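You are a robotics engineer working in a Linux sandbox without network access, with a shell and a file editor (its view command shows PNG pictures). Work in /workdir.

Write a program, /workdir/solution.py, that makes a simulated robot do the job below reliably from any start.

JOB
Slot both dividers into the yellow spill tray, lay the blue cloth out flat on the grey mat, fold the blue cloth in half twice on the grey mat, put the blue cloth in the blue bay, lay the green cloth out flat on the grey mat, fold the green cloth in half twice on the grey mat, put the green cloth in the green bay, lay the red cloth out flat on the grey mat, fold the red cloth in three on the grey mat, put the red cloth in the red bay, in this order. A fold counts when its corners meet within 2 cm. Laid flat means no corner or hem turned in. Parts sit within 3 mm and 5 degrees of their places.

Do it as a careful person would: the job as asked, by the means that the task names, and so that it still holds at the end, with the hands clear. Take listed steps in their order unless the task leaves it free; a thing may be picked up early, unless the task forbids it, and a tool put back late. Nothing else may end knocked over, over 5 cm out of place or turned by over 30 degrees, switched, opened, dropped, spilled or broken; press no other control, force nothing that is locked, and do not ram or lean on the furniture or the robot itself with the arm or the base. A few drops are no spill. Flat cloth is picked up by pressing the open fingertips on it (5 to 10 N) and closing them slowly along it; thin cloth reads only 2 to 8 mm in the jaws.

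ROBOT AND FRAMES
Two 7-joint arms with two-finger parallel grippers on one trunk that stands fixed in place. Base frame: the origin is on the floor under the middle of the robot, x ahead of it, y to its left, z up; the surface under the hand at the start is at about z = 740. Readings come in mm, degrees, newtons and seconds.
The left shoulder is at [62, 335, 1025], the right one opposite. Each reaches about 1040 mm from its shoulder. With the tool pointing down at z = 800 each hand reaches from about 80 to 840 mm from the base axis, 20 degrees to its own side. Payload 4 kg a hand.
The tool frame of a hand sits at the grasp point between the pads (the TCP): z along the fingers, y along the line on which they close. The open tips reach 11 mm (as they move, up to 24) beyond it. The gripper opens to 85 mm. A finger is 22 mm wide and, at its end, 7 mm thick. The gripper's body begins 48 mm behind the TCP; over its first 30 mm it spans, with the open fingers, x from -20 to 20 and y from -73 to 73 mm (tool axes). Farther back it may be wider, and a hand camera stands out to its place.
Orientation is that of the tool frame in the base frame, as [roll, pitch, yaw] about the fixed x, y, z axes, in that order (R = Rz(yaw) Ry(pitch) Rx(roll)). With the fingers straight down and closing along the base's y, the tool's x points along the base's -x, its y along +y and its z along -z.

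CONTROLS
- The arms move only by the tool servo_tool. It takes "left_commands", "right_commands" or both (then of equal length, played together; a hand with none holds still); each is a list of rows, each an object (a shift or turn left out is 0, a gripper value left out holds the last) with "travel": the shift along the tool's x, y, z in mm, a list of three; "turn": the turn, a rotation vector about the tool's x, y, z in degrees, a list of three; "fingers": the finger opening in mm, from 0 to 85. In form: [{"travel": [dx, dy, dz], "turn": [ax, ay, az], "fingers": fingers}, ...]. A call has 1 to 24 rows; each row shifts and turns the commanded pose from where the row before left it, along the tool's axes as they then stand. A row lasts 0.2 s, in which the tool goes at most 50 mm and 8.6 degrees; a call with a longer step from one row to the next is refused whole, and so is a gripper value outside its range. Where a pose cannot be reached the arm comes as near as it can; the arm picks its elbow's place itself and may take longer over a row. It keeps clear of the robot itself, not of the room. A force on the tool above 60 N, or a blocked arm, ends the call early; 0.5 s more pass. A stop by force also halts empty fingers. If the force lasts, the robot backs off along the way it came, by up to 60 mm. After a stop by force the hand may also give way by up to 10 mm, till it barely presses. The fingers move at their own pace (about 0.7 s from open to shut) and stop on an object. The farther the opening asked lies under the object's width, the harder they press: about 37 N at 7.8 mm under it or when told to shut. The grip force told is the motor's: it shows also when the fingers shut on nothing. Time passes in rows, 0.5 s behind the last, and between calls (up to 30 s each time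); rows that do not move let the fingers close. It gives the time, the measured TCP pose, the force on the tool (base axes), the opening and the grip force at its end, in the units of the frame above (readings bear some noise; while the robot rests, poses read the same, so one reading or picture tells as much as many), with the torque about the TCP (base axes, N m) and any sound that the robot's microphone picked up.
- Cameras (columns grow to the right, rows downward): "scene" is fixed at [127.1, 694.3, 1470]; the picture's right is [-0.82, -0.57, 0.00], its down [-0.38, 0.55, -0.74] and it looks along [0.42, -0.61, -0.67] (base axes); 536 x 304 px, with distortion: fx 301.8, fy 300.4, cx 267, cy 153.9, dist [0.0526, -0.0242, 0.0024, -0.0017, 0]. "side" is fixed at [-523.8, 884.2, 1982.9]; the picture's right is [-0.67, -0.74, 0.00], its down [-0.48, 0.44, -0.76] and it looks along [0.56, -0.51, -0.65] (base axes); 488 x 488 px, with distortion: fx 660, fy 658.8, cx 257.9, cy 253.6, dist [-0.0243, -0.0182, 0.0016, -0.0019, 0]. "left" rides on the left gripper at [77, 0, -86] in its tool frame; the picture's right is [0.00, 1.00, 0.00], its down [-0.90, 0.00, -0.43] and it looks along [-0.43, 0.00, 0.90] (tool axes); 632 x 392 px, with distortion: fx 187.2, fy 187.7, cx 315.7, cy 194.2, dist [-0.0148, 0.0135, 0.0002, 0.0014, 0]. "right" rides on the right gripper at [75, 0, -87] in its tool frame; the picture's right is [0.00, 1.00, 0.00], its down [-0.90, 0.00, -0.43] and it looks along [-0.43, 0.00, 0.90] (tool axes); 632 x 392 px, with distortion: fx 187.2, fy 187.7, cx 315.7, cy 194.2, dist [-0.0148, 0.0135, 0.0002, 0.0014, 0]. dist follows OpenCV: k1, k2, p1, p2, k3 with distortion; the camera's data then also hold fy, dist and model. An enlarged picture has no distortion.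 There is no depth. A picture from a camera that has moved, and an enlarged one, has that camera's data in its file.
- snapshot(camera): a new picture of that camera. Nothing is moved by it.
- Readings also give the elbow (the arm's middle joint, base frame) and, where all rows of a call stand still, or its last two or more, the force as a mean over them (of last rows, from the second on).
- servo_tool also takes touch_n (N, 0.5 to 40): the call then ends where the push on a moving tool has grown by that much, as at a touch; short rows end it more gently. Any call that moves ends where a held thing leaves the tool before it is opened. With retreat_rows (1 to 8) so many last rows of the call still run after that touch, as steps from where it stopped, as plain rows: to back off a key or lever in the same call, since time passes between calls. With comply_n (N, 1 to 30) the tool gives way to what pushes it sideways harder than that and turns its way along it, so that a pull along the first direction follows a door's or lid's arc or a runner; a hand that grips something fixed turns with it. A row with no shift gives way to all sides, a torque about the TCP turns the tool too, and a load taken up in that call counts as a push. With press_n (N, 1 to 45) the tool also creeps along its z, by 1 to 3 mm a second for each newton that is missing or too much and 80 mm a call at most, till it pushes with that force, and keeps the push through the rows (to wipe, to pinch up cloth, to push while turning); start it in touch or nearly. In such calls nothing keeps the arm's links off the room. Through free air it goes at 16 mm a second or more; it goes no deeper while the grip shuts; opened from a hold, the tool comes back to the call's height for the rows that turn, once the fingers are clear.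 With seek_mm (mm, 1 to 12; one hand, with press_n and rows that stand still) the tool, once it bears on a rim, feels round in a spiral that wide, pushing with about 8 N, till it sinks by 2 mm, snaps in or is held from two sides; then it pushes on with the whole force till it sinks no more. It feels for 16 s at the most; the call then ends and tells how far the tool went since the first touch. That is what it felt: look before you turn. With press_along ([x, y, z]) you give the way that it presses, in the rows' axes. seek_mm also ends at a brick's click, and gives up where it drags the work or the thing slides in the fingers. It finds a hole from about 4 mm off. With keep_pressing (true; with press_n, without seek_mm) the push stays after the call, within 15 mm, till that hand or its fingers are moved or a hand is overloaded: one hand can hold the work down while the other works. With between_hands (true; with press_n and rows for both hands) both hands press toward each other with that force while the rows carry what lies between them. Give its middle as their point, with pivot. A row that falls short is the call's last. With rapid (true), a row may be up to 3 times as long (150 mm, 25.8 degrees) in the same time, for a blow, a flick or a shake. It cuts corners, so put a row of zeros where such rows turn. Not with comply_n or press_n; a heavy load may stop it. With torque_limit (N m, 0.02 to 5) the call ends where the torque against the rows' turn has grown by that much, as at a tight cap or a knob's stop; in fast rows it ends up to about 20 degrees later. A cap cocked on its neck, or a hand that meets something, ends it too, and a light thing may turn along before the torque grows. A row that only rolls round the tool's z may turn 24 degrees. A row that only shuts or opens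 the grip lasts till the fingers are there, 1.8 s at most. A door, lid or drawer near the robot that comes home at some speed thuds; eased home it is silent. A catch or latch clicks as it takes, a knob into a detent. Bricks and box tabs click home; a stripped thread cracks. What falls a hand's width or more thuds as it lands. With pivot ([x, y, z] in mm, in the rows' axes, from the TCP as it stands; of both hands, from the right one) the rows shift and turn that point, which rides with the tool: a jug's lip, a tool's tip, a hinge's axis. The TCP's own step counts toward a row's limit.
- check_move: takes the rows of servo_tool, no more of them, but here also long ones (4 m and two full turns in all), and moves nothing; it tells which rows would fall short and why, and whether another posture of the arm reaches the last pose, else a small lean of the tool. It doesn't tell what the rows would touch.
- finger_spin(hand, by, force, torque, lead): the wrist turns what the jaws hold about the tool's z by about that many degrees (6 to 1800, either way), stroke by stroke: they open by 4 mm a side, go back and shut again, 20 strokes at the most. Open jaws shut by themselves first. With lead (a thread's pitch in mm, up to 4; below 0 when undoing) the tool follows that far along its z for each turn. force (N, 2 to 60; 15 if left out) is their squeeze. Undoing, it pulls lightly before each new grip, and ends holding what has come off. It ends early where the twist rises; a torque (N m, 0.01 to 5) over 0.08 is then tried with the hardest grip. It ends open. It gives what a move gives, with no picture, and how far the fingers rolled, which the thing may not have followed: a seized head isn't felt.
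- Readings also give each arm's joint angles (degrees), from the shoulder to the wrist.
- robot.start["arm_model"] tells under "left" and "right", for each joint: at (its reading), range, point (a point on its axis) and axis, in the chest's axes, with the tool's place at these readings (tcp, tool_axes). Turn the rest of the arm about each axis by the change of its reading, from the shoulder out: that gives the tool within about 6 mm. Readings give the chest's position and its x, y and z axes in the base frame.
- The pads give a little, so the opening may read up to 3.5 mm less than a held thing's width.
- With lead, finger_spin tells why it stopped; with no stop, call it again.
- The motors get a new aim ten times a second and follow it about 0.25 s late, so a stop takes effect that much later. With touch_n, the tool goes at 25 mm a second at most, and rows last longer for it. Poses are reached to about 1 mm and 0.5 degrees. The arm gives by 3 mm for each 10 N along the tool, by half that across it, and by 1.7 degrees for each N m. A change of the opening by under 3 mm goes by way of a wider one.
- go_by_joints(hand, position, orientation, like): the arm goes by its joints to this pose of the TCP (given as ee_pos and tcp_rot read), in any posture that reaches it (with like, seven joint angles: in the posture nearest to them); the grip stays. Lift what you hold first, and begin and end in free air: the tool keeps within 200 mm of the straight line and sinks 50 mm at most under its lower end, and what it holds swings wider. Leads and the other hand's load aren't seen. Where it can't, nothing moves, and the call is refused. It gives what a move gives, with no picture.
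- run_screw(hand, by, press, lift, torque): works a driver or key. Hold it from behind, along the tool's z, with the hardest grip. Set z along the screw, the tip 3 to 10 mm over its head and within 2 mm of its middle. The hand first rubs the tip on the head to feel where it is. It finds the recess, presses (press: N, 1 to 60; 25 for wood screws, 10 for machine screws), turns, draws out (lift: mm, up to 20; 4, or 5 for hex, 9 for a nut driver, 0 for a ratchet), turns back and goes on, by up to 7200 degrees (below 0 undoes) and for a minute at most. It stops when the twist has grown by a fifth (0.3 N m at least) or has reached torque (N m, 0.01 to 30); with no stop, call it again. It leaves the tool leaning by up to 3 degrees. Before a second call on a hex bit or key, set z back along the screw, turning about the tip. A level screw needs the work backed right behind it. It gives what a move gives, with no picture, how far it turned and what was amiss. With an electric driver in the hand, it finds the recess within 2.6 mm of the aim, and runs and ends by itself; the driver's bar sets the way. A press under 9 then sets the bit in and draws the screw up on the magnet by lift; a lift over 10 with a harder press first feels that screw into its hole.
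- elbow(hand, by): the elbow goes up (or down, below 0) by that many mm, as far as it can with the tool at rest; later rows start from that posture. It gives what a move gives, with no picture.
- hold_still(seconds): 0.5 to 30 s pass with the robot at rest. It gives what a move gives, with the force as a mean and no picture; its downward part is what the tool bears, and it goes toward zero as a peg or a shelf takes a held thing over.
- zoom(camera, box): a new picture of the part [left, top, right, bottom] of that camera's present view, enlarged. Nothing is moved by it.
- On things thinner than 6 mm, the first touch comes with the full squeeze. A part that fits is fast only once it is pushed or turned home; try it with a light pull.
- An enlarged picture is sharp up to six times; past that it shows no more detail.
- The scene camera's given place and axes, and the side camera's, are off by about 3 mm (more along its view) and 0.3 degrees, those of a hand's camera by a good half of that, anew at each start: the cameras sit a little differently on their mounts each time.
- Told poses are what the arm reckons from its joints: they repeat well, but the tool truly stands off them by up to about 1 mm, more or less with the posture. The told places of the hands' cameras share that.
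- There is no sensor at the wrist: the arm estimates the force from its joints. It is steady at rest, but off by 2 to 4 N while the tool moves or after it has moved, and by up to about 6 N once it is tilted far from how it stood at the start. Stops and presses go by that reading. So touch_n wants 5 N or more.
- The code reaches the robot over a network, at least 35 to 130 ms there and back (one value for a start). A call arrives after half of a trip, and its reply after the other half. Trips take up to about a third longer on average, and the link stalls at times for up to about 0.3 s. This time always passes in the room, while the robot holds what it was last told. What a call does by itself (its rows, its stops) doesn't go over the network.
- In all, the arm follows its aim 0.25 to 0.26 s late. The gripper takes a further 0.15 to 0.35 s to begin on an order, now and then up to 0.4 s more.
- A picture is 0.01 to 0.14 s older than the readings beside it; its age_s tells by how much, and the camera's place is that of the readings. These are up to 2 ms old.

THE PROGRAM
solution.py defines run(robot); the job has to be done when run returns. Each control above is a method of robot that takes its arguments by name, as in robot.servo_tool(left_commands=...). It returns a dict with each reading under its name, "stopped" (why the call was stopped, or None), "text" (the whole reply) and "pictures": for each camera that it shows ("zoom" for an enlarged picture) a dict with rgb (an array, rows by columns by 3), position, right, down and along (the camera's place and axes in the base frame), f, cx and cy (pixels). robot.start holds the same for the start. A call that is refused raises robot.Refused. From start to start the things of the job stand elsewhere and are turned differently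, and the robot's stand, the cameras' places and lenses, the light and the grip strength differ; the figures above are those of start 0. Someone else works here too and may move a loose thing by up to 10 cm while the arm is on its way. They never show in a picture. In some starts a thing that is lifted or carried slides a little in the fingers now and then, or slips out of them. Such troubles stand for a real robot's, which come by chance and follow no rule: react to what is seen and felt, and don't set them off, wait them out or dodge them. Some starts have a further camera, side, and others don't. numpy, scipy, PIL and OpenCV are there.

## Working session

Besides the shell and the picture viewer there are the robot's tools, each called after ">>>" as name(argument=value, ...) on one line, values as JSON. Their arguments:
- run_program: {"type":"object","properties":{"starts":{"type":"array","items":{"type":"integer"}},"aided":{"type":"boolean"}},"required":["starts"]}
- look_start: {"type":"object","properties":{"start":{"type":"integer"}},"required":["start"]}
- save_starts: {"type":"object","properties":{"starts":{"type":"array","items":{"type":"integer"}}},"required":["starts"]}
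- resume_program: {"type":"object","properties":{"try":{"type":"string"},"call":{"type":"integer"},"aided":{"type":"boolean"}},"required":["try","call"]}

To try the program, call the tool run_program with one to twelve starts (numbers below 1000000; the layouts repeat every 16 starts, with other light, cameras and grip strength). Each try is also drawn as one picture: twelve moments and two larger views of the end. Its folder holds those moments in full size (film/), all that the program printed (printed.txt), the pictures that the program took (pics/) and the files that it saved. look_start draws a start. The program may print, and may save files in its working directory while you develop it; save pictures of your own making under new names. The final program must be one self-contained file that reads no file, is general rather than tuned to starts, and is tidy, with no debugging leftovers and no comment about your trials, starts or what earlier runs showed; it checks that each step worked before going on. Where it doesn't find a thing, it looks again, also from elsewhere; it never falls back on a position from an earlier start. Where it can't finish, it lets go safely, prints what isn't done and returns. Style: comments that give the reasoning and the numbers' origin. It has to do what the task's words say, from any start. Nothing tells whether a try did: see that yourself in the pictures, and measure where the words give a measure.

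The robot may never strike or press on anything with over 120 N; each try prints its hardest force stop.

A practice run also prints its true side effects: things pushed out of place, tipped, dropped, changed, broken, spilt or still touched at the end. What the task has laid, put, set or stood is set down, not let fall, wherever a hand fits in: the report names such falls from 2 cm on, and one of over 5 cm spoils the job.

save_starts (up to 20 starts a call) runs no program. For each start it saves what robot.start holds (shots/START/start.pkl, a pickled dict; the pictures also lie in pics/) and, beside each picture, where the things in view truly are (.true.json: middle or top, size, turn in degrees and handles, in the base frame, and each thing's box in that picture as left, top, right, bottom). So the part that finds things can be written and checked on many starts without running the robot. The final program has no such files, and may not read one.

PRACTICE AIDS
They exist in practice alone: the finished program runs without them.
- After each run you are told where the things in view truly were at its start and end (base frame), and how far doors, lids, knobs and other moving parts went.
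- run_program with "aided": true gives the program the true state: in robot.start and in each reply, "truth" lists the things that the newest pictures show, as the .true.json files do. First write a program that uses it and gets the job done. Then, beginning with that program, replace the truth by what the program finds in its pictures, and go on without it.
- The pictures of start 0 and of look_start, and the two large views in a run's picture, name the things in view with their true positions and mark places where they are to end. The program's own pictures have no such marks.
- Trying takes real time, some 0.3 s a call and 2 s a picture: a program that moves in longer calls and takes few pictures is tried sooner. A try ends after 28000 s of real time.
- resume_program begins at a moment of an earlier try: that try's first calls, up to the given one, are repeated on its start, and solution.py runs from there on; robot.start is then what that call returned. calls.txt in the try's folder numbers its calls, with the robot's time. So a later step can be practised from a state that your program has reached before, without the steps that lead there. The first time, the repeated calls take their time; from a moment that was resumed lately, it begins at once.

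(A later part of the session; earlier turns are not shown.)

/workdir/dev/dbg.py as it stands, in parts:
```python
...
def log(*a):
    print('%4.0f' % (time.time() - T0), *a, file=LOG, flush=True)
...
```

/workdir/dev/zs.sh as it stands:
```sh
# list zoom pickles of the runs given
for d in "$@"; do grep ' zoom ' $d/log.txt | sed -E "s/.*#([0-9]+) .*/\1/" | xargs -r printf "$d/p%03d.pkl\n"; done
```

View /tmp/m.png

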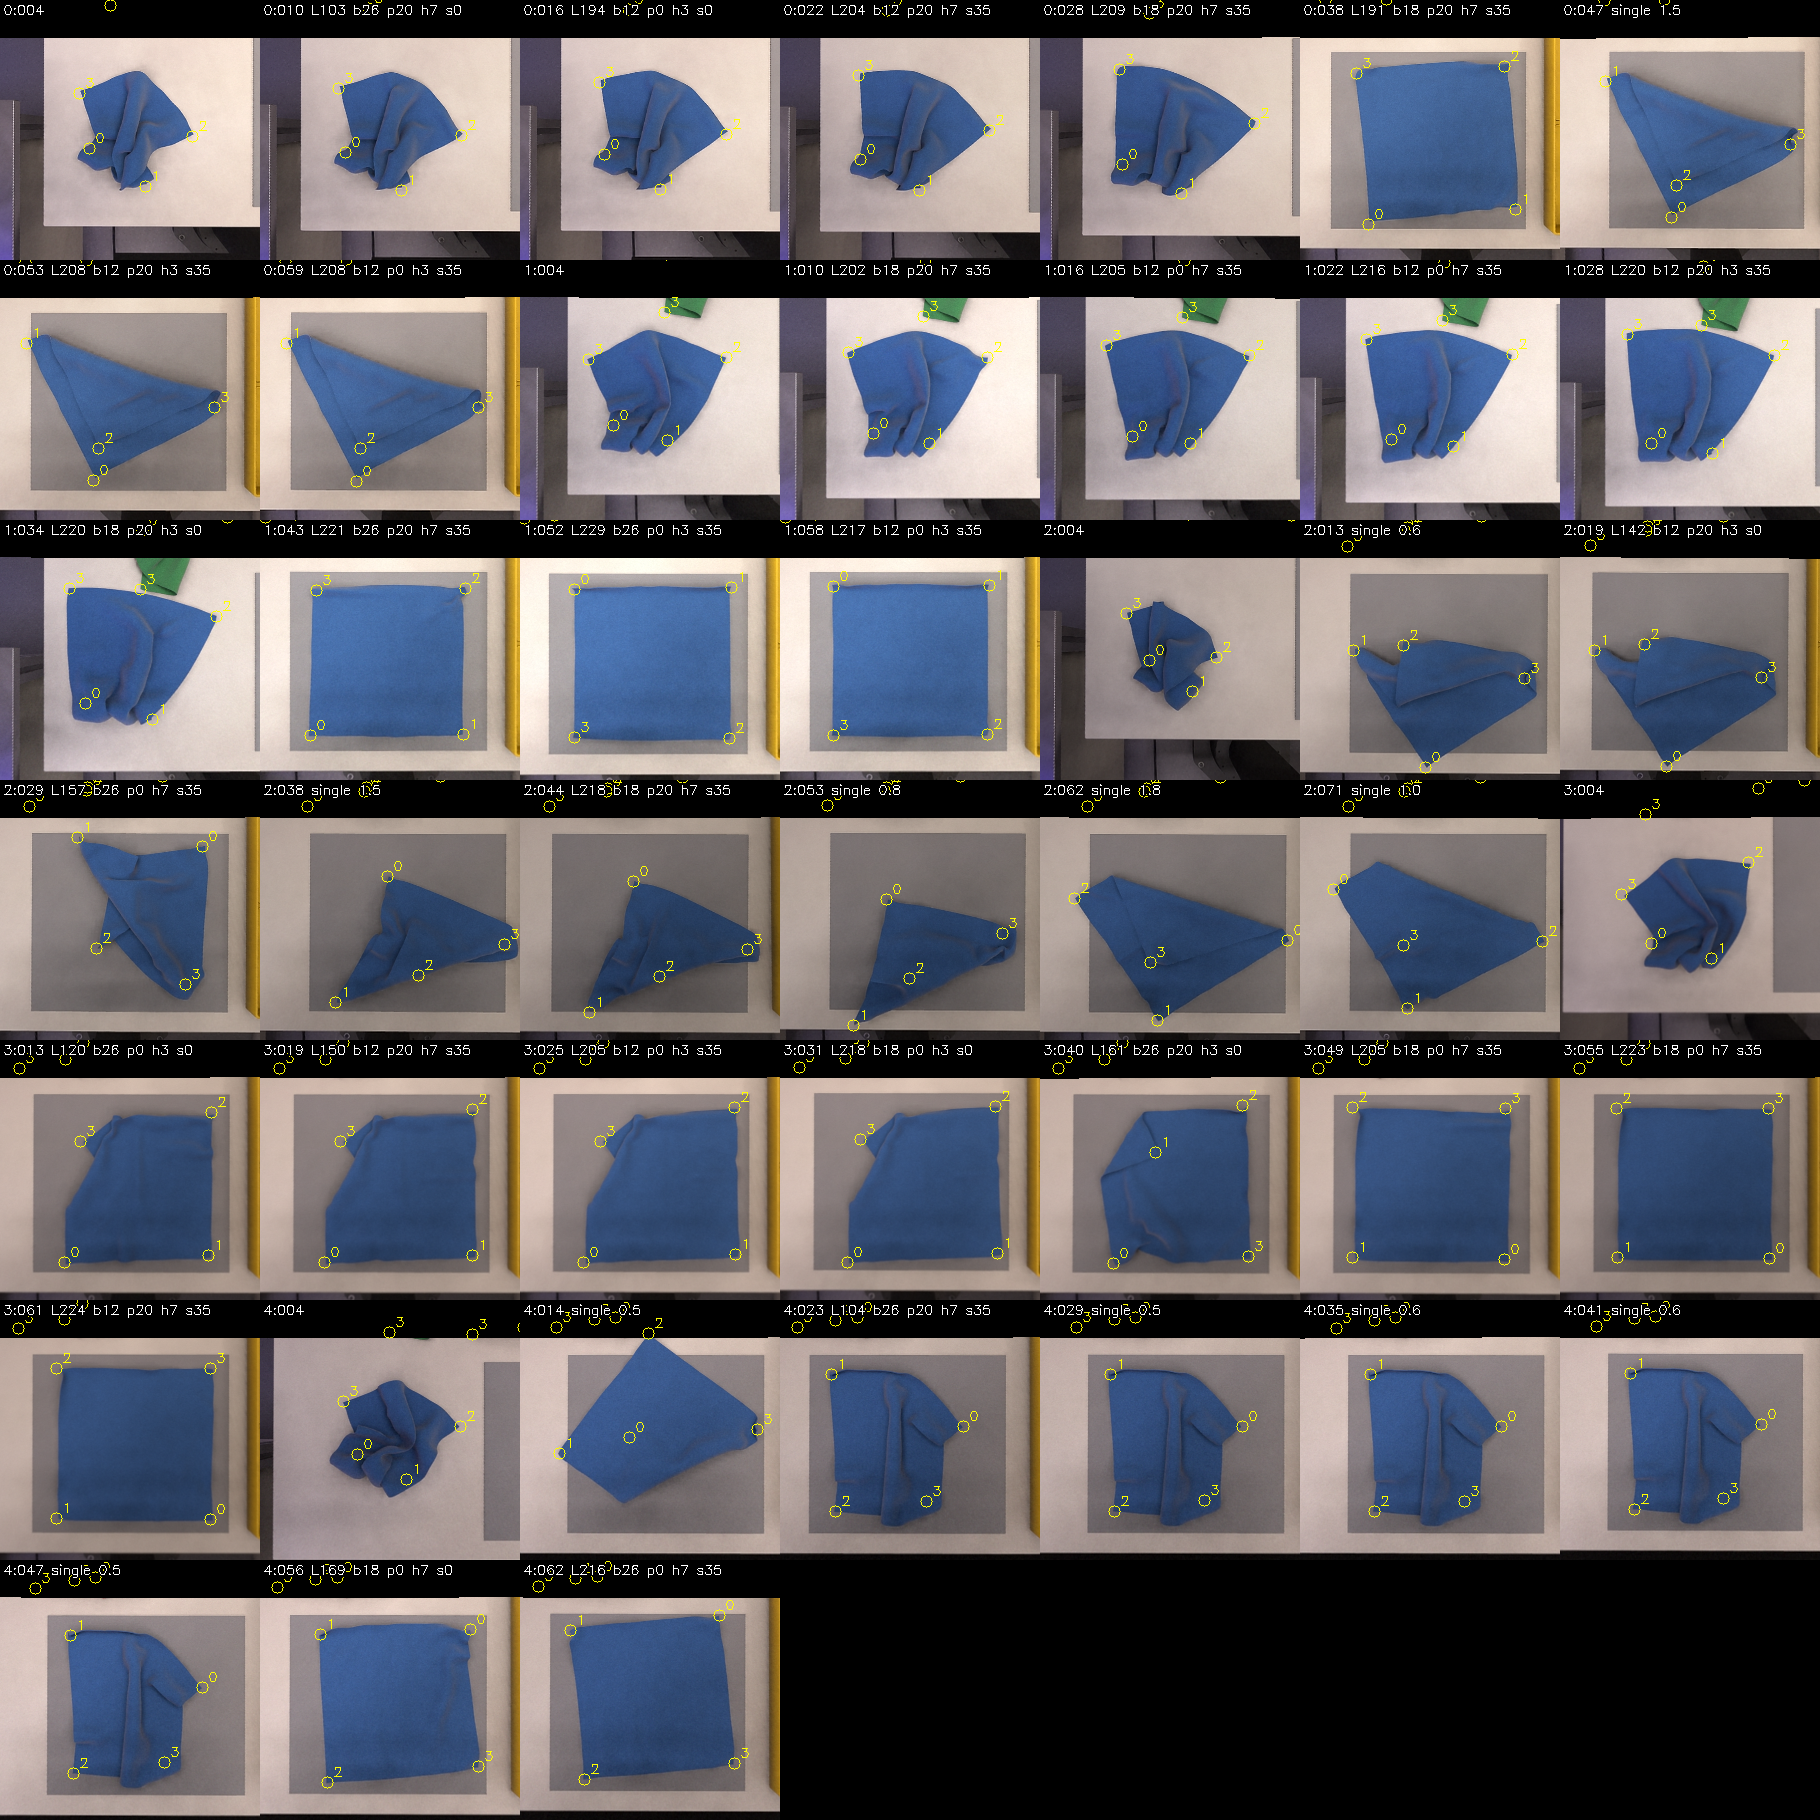

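```bash
cd /workdir; cat > dev/ops.py <<'E'
import sys,re
# one line per operation
for d in sys.argv[1:]:
    t=open(d+'/log.txt').read()
    for blk in t.split(' OP ')[1:]:
        name=re.split(r' -?\d+\.\d\d+|\n',blk)[0]
        plan=re.findall(r'PLAN (.*)',blk)
        if plan and plan[-1]=='None': continue
        pr=[l for l in blk.split('\n') if 'press_n' in l]
        gaps=re.findall(r'gap=([\d.]+)',pr[-1]) if pr else ''
        Fz=re.findall(r'F=\[.*?([-\d.]+) *\]',pr[-2]) if len(pr)>1 else ''
        st=re.findall(r'STATE (\S+) (\S+)',blk); it=re.findall(r'corner in tool (.*)',blk)
        pl=re.sub(r'\.\d+','',plan[-1]) if plan else ''
        print(d.split('start')[1],name,pl,' '.join(gaps),'Fz',*Fz,'|',*it,'->',*(st[0] if st else ''),*[x[:90] for x in re.findall(r'!! (.*)',blk)])
E
python3 dev/ops.py runs/009_start* | sort -k3,3 -s | cut -c1-200; sed -n '/single 0.5/,$p' runs/009_start4/log.txt | grep -A6 "OP single" | sed -n 9,30p | cut -c1-200
```

```text
11 single 0.4  2.3 Fz 6.7 | -> 0.68 782.0 left hand out of reach, approached as far as the arm can: row 3 (row 3: the arm would meet
4 single 0.5  2.3 Fz 7.8 | -> 0.77 767.0 left hand out of reach, approached as far as the arm can: row 6 (row 6: the arm would meet
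4 single 0.5  0.0 Fz 3.6 | -> 0.68 776.0 left hand out of reach, approached as far as the arm can: row 8 (row 8: joint 4, 7 at its 
4 single 0.5  0.0 Fz 4.1 | -> 0.68 776.0 left hand out of reach, approached as far as the arm can: row 8 (row 8: joint 4, 7 at its 
2 single 0.6  2.4 Fz 7.6 | -> 0.59 777.0
4 single 0.6  0.0 Fz 2. | -> 0.68 776.0 left hand out of reach, approached as far as the arm can: row 9 (row 9: joint 4, 7 at its 
4 single 0.6  0.0 Fz 3.1 | -> 0.68 776.0 left hand out of reach, approached as far as the arm can: row 8 (row 8: joint 4, 7 at its 
2 single 0.8  2.4 Fz 6.3 | -> 0.44 776.0
2 single 1.0  2.8 Fz 6.4 | -> 0.69 758.0
9 single 1.2  2.4 Fz 7.1 | -> 0.57 768.0 left hand out of reach, approached as far as the arm can: row 3 (row 3: the arm would meet
5 single 1.3  2.4 Fz 6.9 | -> 0.68 766.0
5 single 1.4  2.4 Fz 7.6 | -> 0.55 772.0 left hand out of reach, approached as far as the arm can: row 5 (row 5: the arm would meet
0 single 1.5  2.3 Fz 7.1 | -> 0.58 770.0
11 single 1.5  2.3 Fz 6.5 | -> 0.74 766.0 left hand out of reach, approached as far as the arm can: row 2 (row 2: the arm would meet
2 single 1.5  2.4 Fz 6.9 | -> 0.46 775.0
5 single 1.5  2.4 Fz 6.6 | -> 0.62 773.0
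11 single 1.8  2.0 Fz 7.6 | -> 0.48 766.0
2 single 1.8  2.0 Fz 7.6 | -> 0.67 757.0
5 single 1.8  3.2 Fz 7.8 | -> 0.72 772.0
11 single 1.9  2.0 Fz 7.3 | -> 0.72 763.0
9 single 1.9  2.8 Fz 6.7 | -> 0.38 772.0
5 single 2.8  2.8 Fz 6.6 | -> 0.67 766.0
0 L194 b12 p0 h3 s0 (0, 21, 24, 78, (90, -90)) 0.0 0.0 Fz 6.4 7. | -> 0.45 787.0
0 L204 b12 p20 h7 s35 (0, 22, 12, 40, (90, -90)) 0.0 0.0 Fz 7.4 7. | -> 0.48 788.0
0 L208 b12 p20 h3 s35 (0, -27, 0, 62, (-90, -90)) 0.0 0.0 Fz 6.8 6.1 | -> 0.58 769.0
0 L208 b12 p0 h3 s35 (0, -27, 0, 61, (-90, -90)) 0.0 0.0 Fz 7.6 6.4 | -> 0.58 769.0
1 L205 b12 p0 h7 s35 (0, 3, 12, 41, (90, -90)) 0.0 0.0 Fz 6.9 7.3 | -> 0.54 786.0
1 L216 b12 p0 h7 s35 (0, 4, 12, 51, (90, -90)) 0.0 1.6 Fz 8.2 7.3 | -> 0.58 784.0
1 L220 b12 p20 h3 s35 (0, 6, 12, 56, (90, -90)) 0.0 4.5 Fz 7. 7.3 | -> 0.63 783.0
1 L217 b12 p0 h3 s35 (0, -89, 0, 56, (90, 90)) 0.0 0.0 Fz 6.6 7.8 | -> 0.96 755.0
10 L205 b12 p0 h7 s35 (0, -86, 0, 59, (-90, -90)) 0.0 1.3 Fz 7.1 7.9 | -> 0.95 759.0
10 L205 b12 p20 h3 s35 (0, 2, 0, 60, (90, 90)) 0.0 0.0 Fz 6.5 6.2 | -> 0.96 759.0
11 L228 b12 p20 h3 s35 (0, -1, 0, 80, (90, 90)) 0.0 0.0 Fz 7. 7.7 | -> 0.95 761.0
2 L142 b12 p20 h3 s0 (0, 55, 12, 52, (90, 90)) 0.0 0.0 Fz 5.7 6.2 | -> 0.59 775.0
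3 L150 b12 p20 h7 s35 (0, -89, 12, 59, (-90, -90)) 0.0 0.0 Fz 6.2 7.3 | -> 0.85 758.0
3 L205 b12 p0 h3 s35 (0, 89, 0, 51, (-90, -90)) 0.0 0.0 Fz 6.7 6.8 | -> 0.87 758.0
3 L224 b12 p20 h7 s35 (0, -89, 0, 66, (-90, -90)) 0.0 0.0 Fz 7.5 6.3 | -> 1.0 754.0
9 L169 b12 p20 h7 s35 (0, 9, 12, 74, (-90, -90)) 0.0 2.8 Fz 7.5 6.8 | -> 0.51 793.0
9 L214 b12 p0 h7 s35 (0, 88, 0, 67, (-90, -90)) 0.0 0.0 Fz 5.9 7.1 | -> 0.96 754.0
0 L209 b18 p20 h7 s35 (0, 23, 12, 44, (90, -90)) 1.2 0.0 Fz 6.8 7.8 | -> 0.54 785.0
0 L191 b18 p20 h7 s35 (0, 25, 12, 93, (-90, -90)) 1.6 2.0 Fz 6.8 7.4 | left [32.8 14.7 14.6] right [-9.9  0.4 25.8] -> 0.98 755.0
1 L202 b18 p20 h7 s35 (0, -0, 12, 102, (-90, -90)) 0.0 1.9 Fz 7.2 6.1 | -> 0.51 788.0
1 L220 b18 p20 h3 s0 (0, 9, 12, 57, (90, -90)) 0.0 0.0 Fz 8.3 7.8 | -> 0.66 783.0
10 L224 b18 p20 h3 s35 (0, -88, 0, 74, (90, 90)) 2.1 0.0 Fz 6.2 7.2 | -> 0.94 759.0
2 L218 b18 p20 h7 s35 (0, -13, 0, 69, (-90, -90)) 2.0 0.0 Fz 7.1 6.3 | -> 0.46 770.0
3 L218 b18 p0 h3 s0 (0, 88, 0, 60, (-90, -90)) 0.0 0.0 Fz 6.5 7.3 | -> 0.88 758.0
3 L205 b18 p0 h7 s35 (0, 87, 0, 55, (-90, -90)) 1.5 0.8 Fz 6.7 6.4 | left [ 33.6 -12.3  18.3] right [-7.  -0.5 17.8] -> 0.99 753.0
3 L223 b18 p0 h7 s35 (0, -88, 0, 66, (-90, -90)) 0.0 0.0 Fz 7.6 6.9 | -> 0.99 754.0
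4 L169 b18 p0 h7 s0 (0, 29, 24, 58, (90, -90)) 2.1 2.1 Fz 7.5 6.9 | left [-48.4  10.9   6.3] right [-7.4  0.6 18.4] -> 0.96 755.0
5 L206 b18 p20 h7 s0 (0, 2, 12, 106, (90, 90)) 0.0 2.0 Fz 6.8 5.5 | -> 0.55 791.0
6 L155 b18 p20 h7 s35 (0, -0, 24, 43, (90, -90)) 0.0 1.9 Fz 5.8 5.2 | -> 0.49 791.0
6 L213 b18 p20 h3 s35 (0, 11, 12, 48, (90, -90)) 1.6 0.0 Fz 7.6 6.5 | -> 0.59 785.0
6 L219 b18 p20 h7 s0 (0, 12, 12, 56, (90, -90)) 1.6 0.0 Fz 6.7 6.9 | -> 0.63 784.0
6 L230 b18 p0 h7 s35 (0, 1, 0, 82, (90, 90)) 0.0 0.0 Fz 6.2 8.1 | -> 0.95 754.0
6 L220 b18 p20 h7 s35 (0, -89, 0, 72, (90, 90)) 0.0 0.0 Fz 5.8 7. | -> 0.96 757.0
9 L129 b18 p20 h7 s0 (0, 10, 24, 81, (90, 90)) 0.0 1.8 Fz 8. 5.3 | -> 0.47 797.0
9 L177 b18 p20 h7 s35 (0, 11, 12, 80, (-90, -90)) 1.8 2.1 Fz 7.5 6.7 | left [17.9 -0.3 27.2] right [-11.7   0.1  11. ] -> 0.89 764.0
0 L103 b26 p20 h7 s0 (0, 49, 24, 62, (-90, -90)) 0.0 2.0 Fz 7.8 6.3 | -> 0.41 788.0
1 L221 b26 p20 h7 s35 (0, 10, 12, 60, (90, -90)) 1.9 1.6 Fz 7.2 6.9 | left [-11.1  -0.6  22.5] right [-5.4  0.3 16.6] -> 0.96 756.0
1 L229 b26 p0 h3 s35 (0, -0, 0, 81, (90, 90)) 2.6 2.6 Fz 6.3 6.8 | left [ 7.4 -0.1 24.3] right [-15.6   0.2  23.4] -> 0.99 755.0
10 L188 b26 p20 h3 s0 (0, -24, 12, 89, (90, 90)) 2.1 2.1 Fz 6.9 7. | left [-4.2 -6.4 34.1] right [ 1.3  0.6 10.6] -> 0.84 766.0
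10 L225 b26 p20 h7 s0 (0, 1, 0, 77, (90, 90)) 1.6 2.3 Fz 7.3 7. | left [15.3 -4.2 23.9] right [-14.4  -0.9  23.6] -> 0.96 761.0
10 L222 b26 p20 h3 s0 (0, 3, 0, 72, (90, 90)) 1.6 2.1 Fz 5.7 6.5 | left [9.6 0.8 3.8] right [-18.2  -1.   24.6] -> 0.99 755.0
10 L210 b26 p20 h7 s35 (0, -87, 0, 63, (-90, -90)) 1.6 2.3 Fz 6.9 7.4 | left [-10.7   0.4  27.5] right [11.6  3.6 13.2] -> 0.93 759.0
10 L223 b26 p20 h3 s35 (0, -2, 0, 73, (90, 90)) 2.3 2.1 Fz 6.9 7.1 | left [ 7.1 -0.1 14.2] right [-3.7 -0.3  4.6] -> 0.97 758.0
11 L199 b26 p0 h3 s35 (0, -29, 0, 53, (-90, -90)) 2.0 2.0 Fz 7.3 6.5 | left [-11.    0.9  26.6] right [ 18.8 -13.8  14.3] -> 0.95 761.0
11 L227 b26 p20 h7 s35 (0, -0, 0, 80, (90, 90)) 2.3 1.7 Fz 6. 6.7 | left [15.7 -0.4 24.3] right [-11.8  -0.   15.8] -> 0.99 761.0
11 L199 b26 p20 h3 s0 (0, -86, 0, 53, (-90, -90)) 2.0 1.3 Fz 6.9 7.7 | left [-24.9  -9.3   6.2] right [-0.6 -2.6 39.3] -> 0.96 760.0
2 L157 b26 p0 h7 s35 (0, 55, 12, 66, (90, 90)) 2.0 2.0 Fz 7.6 7.9 | left [ 20.  -34.9  13.8] right [-3.7 -0.7  6.5] -> 0.56 777.0
3 L120 b26 p0 h3 s0 (0, 2, 24, 72, (90, 90)) 2.5 2.1 Fz 8. 6.6 | left [-10.5 -42.1  70.3] right [21.1  1.1 19.1] -> 0.84 758.0
3 L161 b26 p20 h3 s0 (0, -90, 12, 70, (-90, -90)) 1.5 2.5 Fz 7. 7.4 | left [-6.3 47.3 55.3] right [ 8.2  0.2 16.3] -> 0.86 762.0
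4 L104 b26 p20 h7 s35 (0, 36, 24, 67, (90, 90)) 1.6 1.6 Fz 7.4 7.1 | left [11.7 -0.1 26.2] right [-63.2 -69.1  88.6] -> 0.68 776.0
4 L216 b26 p0 h7 s35 (0, 87, 0, 68, (90, 90)) 2.3 0.0 Fz 6.1 6.6 | -> 0.99 751.0
5 L192 b26 p20 h3 s35 (0, -3, 12, 91, (-90, -90)) 0.0 2.0 Fz 5.8 6.5 | -> 0.51 791.0
5 L209 b26 p0 h3 s35 (0, 2, 12, 110, (90, 90)) 2.0 2.4 Fz 6.1 6.4 | left [-5.5 -6.  33.9] right [16.  -0.  16.9] -> 0.95 759.0
6 L208 b26 p0 h7 s35 (0, 9, 12, 43, (90, -90)) 1.6 0.0 Fz 8.2 6. | -> 0.53 789.0
6 L197 b26 p20 h3 s0 (0, 15, 24, 96, (90, -90)) 1.9 1.9 Fz 6.9 5.4 | left [-27.4 -12.3   9.4] right [-14.8  -0.3  23.2] -> 0.95 754.0
6 L228 b26 p0 h7 s35 (0, 1, 0, 80, (90, 90)) 2.4 1.9 Fz 6.9 7.6 | left [10.9 -0.6 24.4] right [-11.7  -1.   26.2] -> 0.96 757.0
9 L209 b26 p0 h7 s35 (0, 88, 0, 63, (-90, -90)) 2.4 2.4 Fz 7.7 7.3 | left [25.  -0.8 15.5] right [-12.5   0.5  24.4] -> 0.95 755.0
9 L223 b26 p0 h7 s0 (0, -0, 0, 75, (90, 90)) 1.8 2.4 Fz 7.8 6.4 | left [13.2 -0.6 24.6] right [-13.9  -0.2  24.4] -> 0.98 755.0
 150 OP single 0.5
 155 #24 t=69.5  L p=[262.6 212.3 814.8] F=[0.4 0.9 3.6] gap=44.5 q=[  61   30  -12  145   65   40 -176] !! left hand out of reach, approached as far as the arm can: row 8 (row 8: joint 4, 7 at its en
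 157 #25 t=71.2 {'press_n': 7} L p=[264.9 213.  810.8] F=[-0.2 -0.1  3.6] gap=44.5 q=[  62   31  -10  145   67   38 -176] 
 160 #26 t=73.3 {'press_n': 7} L p=[264.9 213.  810.9] F=[-0.7 -1.1  3.6] gap=0.0 q=[  62   31  -10  145   67   38 -176] 
 161 #27 t=74.4  L p=[265.3 212.6 871. ] F=[2.  0.8 3.9] gap=44.5 q=[  56   18  -17  142   50   47 -155] 
 165 #28 t=77.3  L p=[ 328.5  140.9 1052. ] F=[-0.5  0.   4.3] gap=85.3 q=[ 22   4 -14 102   1  75 -36] R p=[ 375.3 -179.6  961.3] F=[-0.1 -0.4  0.2] gap=85.3 q=[ 27  11   2 111   0  58 -25] 
 167 #29 zoom left single 0.5
--
 167 OP single 0.6
 172 #30 t=81.4  L p=[262.  212.4 803. ] F=[-1.1 -0.7  4.1] gap=44.5 q=[  69   33   -2  145   66   34 -176] !! left hand out of reach, approached as far as the arm can: row 9 (row 9: joint 4, 7 at its
 174 #31 t=83.2 {'press_n': 7} L p=[264.1 213.4 800. ] F=[0.7 0.2 2. ] gap=44.5 q=[  70   33    0  145   66   33 -176] 
 177 #32 t=85.0 {'press_n': 7} L p=[264.8 213.  798.5] F=[-0.3 -0.5  3.9] gap=0.0 q=[  71   34    1  145   66   32 -176] 
 179 #33 t=86.5  L p=[264.9 213.3 858.5] F=[-0.5  0.4  5.4] gap=44.5 q=[  65   20   -6  142   50   43 -156] 
 182 #34 t=89.4  L p=[ 328.1  141.  1052.5] F=[-0.3 -1.3  0.9] gap=85.3 q=[ 33   3  -2 102   0  74 -35] R p=[ 375.3 -180.8  961.4] F=[ 0.4  1.2 -0.3] gap=85.3 q=[ 27  11   2 110   0  58 -25] 
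 183 #35 zoom left single 0.6
--
 184 OP single 0.6
 188 #36 t=93.2  L p=[262.7 213.3 815. ] F=[-0.5 -1.   3.6] gap=44.5 q=[  61   30  -13  145   66   40 -176] !! left hand out of reach, approached as far as the arm can: row 8 (row 8: joint 4, 7 at its
 190 #37 t=94.9 {'press_n': 7} L p=[265.  213.3 810.5] F=[ 1.9 -0.4  3.1] gap=44.5 q=[  62   32  -10  145   66   39 -176] 
 193 #38 t=96.9 {'press_n': 7} L p=[265.4 213.3 810.4] F=[ 0.7 -0.3  2.4] gap=0.0 q=[  62   31  -10  145   67   38 -176] 
 195 #39 t=97.9  L p=[265.1 213.8 870.2] F=[ 0.7 -0.9  3.5] gap=43.7 q=[  58   18  -15  142   50   47 -155] 
 199 #40 t=101.4  L p=[ 328.4  140.4 1050.6] F=[ 1.1 -2.3  1.9] gap=85.3 q=[ 26   4 -10 102   1  75 -36] R p=[ 375.6 -180.1  960.9] F=[-0.4  0.8  0.2] gap=85.3 q=[ 27  11   2 111  -1  58 -24] 
```

```bash
cd /workdir; HALF=165 python3 dev/show.py 4 400 runs/009_start1/p0{43,52}.pkl runs/009_start3/p049.pkl $(bash dev/zs.sh runs/009_start10 | sed -n '3,4p;9p') $(bash dev/zs.sh runs/009_start11 | sed -n '3,6p')  $(bash dev/zs.sh runs/009_start9 | sed -n '6,7p'); grep -h STATE runs/009_start{10,11,9}/log.txt | cut -c1-200
```

```text
  21 STATE 0.44 790.0 edges [117.1  79.6 147.7 222. ] [[380.0, 354.0, 741.0], [396.0, 276.0, 741.0], [541.0, 249.0, 748.0], [447.0, 450.0, 741.0]]
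 113 STATE 0.84 766.0 edges [227.9 257.  244.1 205.1] [[303.0, 150.0, 742.0], [300.0, -107.0, 742.0], [543.0, -90.0, 757.0], [528.0, 114.0, 742.0]]
 176 STATE 0.96 761.0 edges [240.4 247.1 242.4 253.9] [[564.0, 137.0, 750.0], [542.0, -109.0, 756.0], [300.0, -107.0, 742.0], [324.0, 145.0, 761.0]]
 255 STATE 0.99 755.0 edges [253.1 255.  237.3 252.9] [[306.0, 144.0, 743.0], [305.0, -111.0, 743.0], [542.0, -114.0, 755.0], [559.0, 138.0, 742.0]]
 292 STATE 0.94 759.0 edges [237.2 253.3 235.7 258.8] [[318.0, 161.0, 744.0], [306.0, -92.0, 744.0], [541.0, -106.0, 756.0], [555.0, 152.0, 742.0]]
 315 STATE 0.95 759.0 edges [247.5 253.3 234.9 249.8] [[315.0, 156.0, 743.0], [303.0, -97.0, 742.0], [537.0, -108.0, 759.0], [562.0, 140.0, 742.0]]
 339 STATE 0.96 759.0 edges [251.5 252.2 235.9 249.9] [[311.0, 155.0, 744.0], [301.0, -97.0, 742.0], [536.0, -108.0, 759.0], [562.0, 140.0, 742.0]]
 407 STATE 0.93 759.0 edges [251.2 238.2 221.5 241.9] [[303.0, 139.0, 750.0], [541.0, 130.0, 753.0], [555.0, -91.0, 749.0], [314.0, -112.0, 750.0]]
 484 STATE 0.97 758.0 edges [241.  256.  240.5 253.4] [[555.0, 132.0, 745.0], [299.0, 132.0, 742.0], [302.0, -108.0, 757.0], [555.0, -109.0, 742.0]]
  23 STATE 0.31 808.0 edges [ 78.  100.5  95.4 167.9] [[386.0, 313.0, 741.0], [324.0, 234.0, 746.0], [409.0, 191.0, 741.0], [453.0, 353.0, 741.0]]
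  84 STATE 0.68 782.0 edges [233.9 255.  102.  221.3] [[289.0, 2.0, 743.0], [514.0, 122.0, 745.0], [472.0, 29.0, 744.0], [426.0, -187.0, 758.0]]
 143 STATE 0.95 761.0 edges [220.5 244.4 257.2 246.1] [[550.0, 86.0, 756.0], [306.0, 84.0, 742.0], [314.0, -173.0, 747.0], [557.0, -134.0, 743.0]]
 175 STATE 0.95 761.0 edges [223.4 244.4 256.1 247.5] [[550.0, 86.0, 756.0], [306.0, 84.0, 742.0], [310.0, -172.0, 746.0], [555.0, -137.0, 744.0]]
 248 STATE 0.99 761.0 edges [231.9 241.6 256.3 238.7] [[302.0, 104.0, 742.0], [543.0, 92.0, 755.0], [543.0, -164.0, 742.0], [308.0, -127.0, 761.0]]
 309 STATE 0.96 760.0 edges [249.3 244.4 246.4 243.4] [[299.0, 77.0, 755.0], [305.0, -167.0, 742.0], [551.0, -166.0, 756.0], [548.0, 77.0, 742.0]]
 375 STATE 0.74 766.0 edges [104.4 227.5 244.7 243.2] [[403.0, 28.0, 742.0], [418.0, -199.0, 742.0], [573.0, -10.0, 753.0], [373.0, 128.0, 742.0]]
 453 STATE 0.72 763.0 edges [102.2 215.  233.1 238.7] [[400.0, 30.0, 742.0], [421.0, -184.0, 742.0], [566.0, -2.0, 756.0], [365.0, 126.0, 742.0]]
 518 STATE 0.48 766.0 edges [124.7 130.2 211.1 216.9] [[457.0, 148.0, 741.0], [421.0, 23.0, 747.0], [419.0, -188.0, 753.0], [465.0, 24.0, 752.0]]
  24 STATE 0.41 794.0 edges [129.1 112.4 149.  188.6] [[366.0, 468.0, 741.0], [356.0, 356.0, 741.0], [481.0, 275.0, 745.0], [495.0, 463.0, 741.0]]
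  58 STATE 0.47 797.0 edges [158.1 114.  152.1 200.3] [[362.0, 468.0, 741.0], [362.0, 354.0, 741.0], [485.0, 265.0, 750.0], [520.0, 462.0, 741.0]]
  88 STATE 0.51 793.0 edges [173.2 115.4 155.7 207.6] [[360.0, 467.0, 741.0], [369.0, 352.0, 741.0], [491.0, 256.0, 753.0], [533.0, 459.0, 741.0]]
 161 STATE 0.89 764.0 edges [251.4 257.  255.4 208.5] [[297.0, 286.0, 741.0], [300.0, 29.0, 742.0], [555.0, 37.0, 753.0], [545.0, 245.0, 742.0]]
 254 STATE 0.95 755.0 edges [256.  240.3 249.2 248.1] [[309.0, -29.0, 742.0], [549.0, -17.0, 743.0], [558.0, 232.0, 744.0], [310.0, 227.0, 742.0]]
 280 STATE 0.96 754.0 edges [255.  235.4 244.5 249. ] [[311.0, -33.0, 742.0], [546.0, -19.0, 742.0], [562.0, 225.0, 744.0], [313.0, 222.0, 742.0]]
 336 STATE 0.98 755.0 edges [246.1 228.2 253.8 243. ] [[540.0, -15.0, 754.0], [312.0, -25.0, 755.0], [292.0, 228.0, 750.0], [535.0, 231.0, 748.0]]
 431 STATE 0.57 768.0 edges [103.4 224.5 216.4 112. ] [[433.0, 171.0, 742.0], [423.0, -53.0, 754.0], [429.0, 163.0, 742.0], [449.0, 273.0, 748.0]]
 505 STATE 0.38 772.0 edges [ 19.3 169.   31.6 168.8] [[408.0, 57.0, 763.0], [494.0, 201.0, 742.0], [467.0, 211.0, 755.0], [406.0, 54.0, 744.0]]
```

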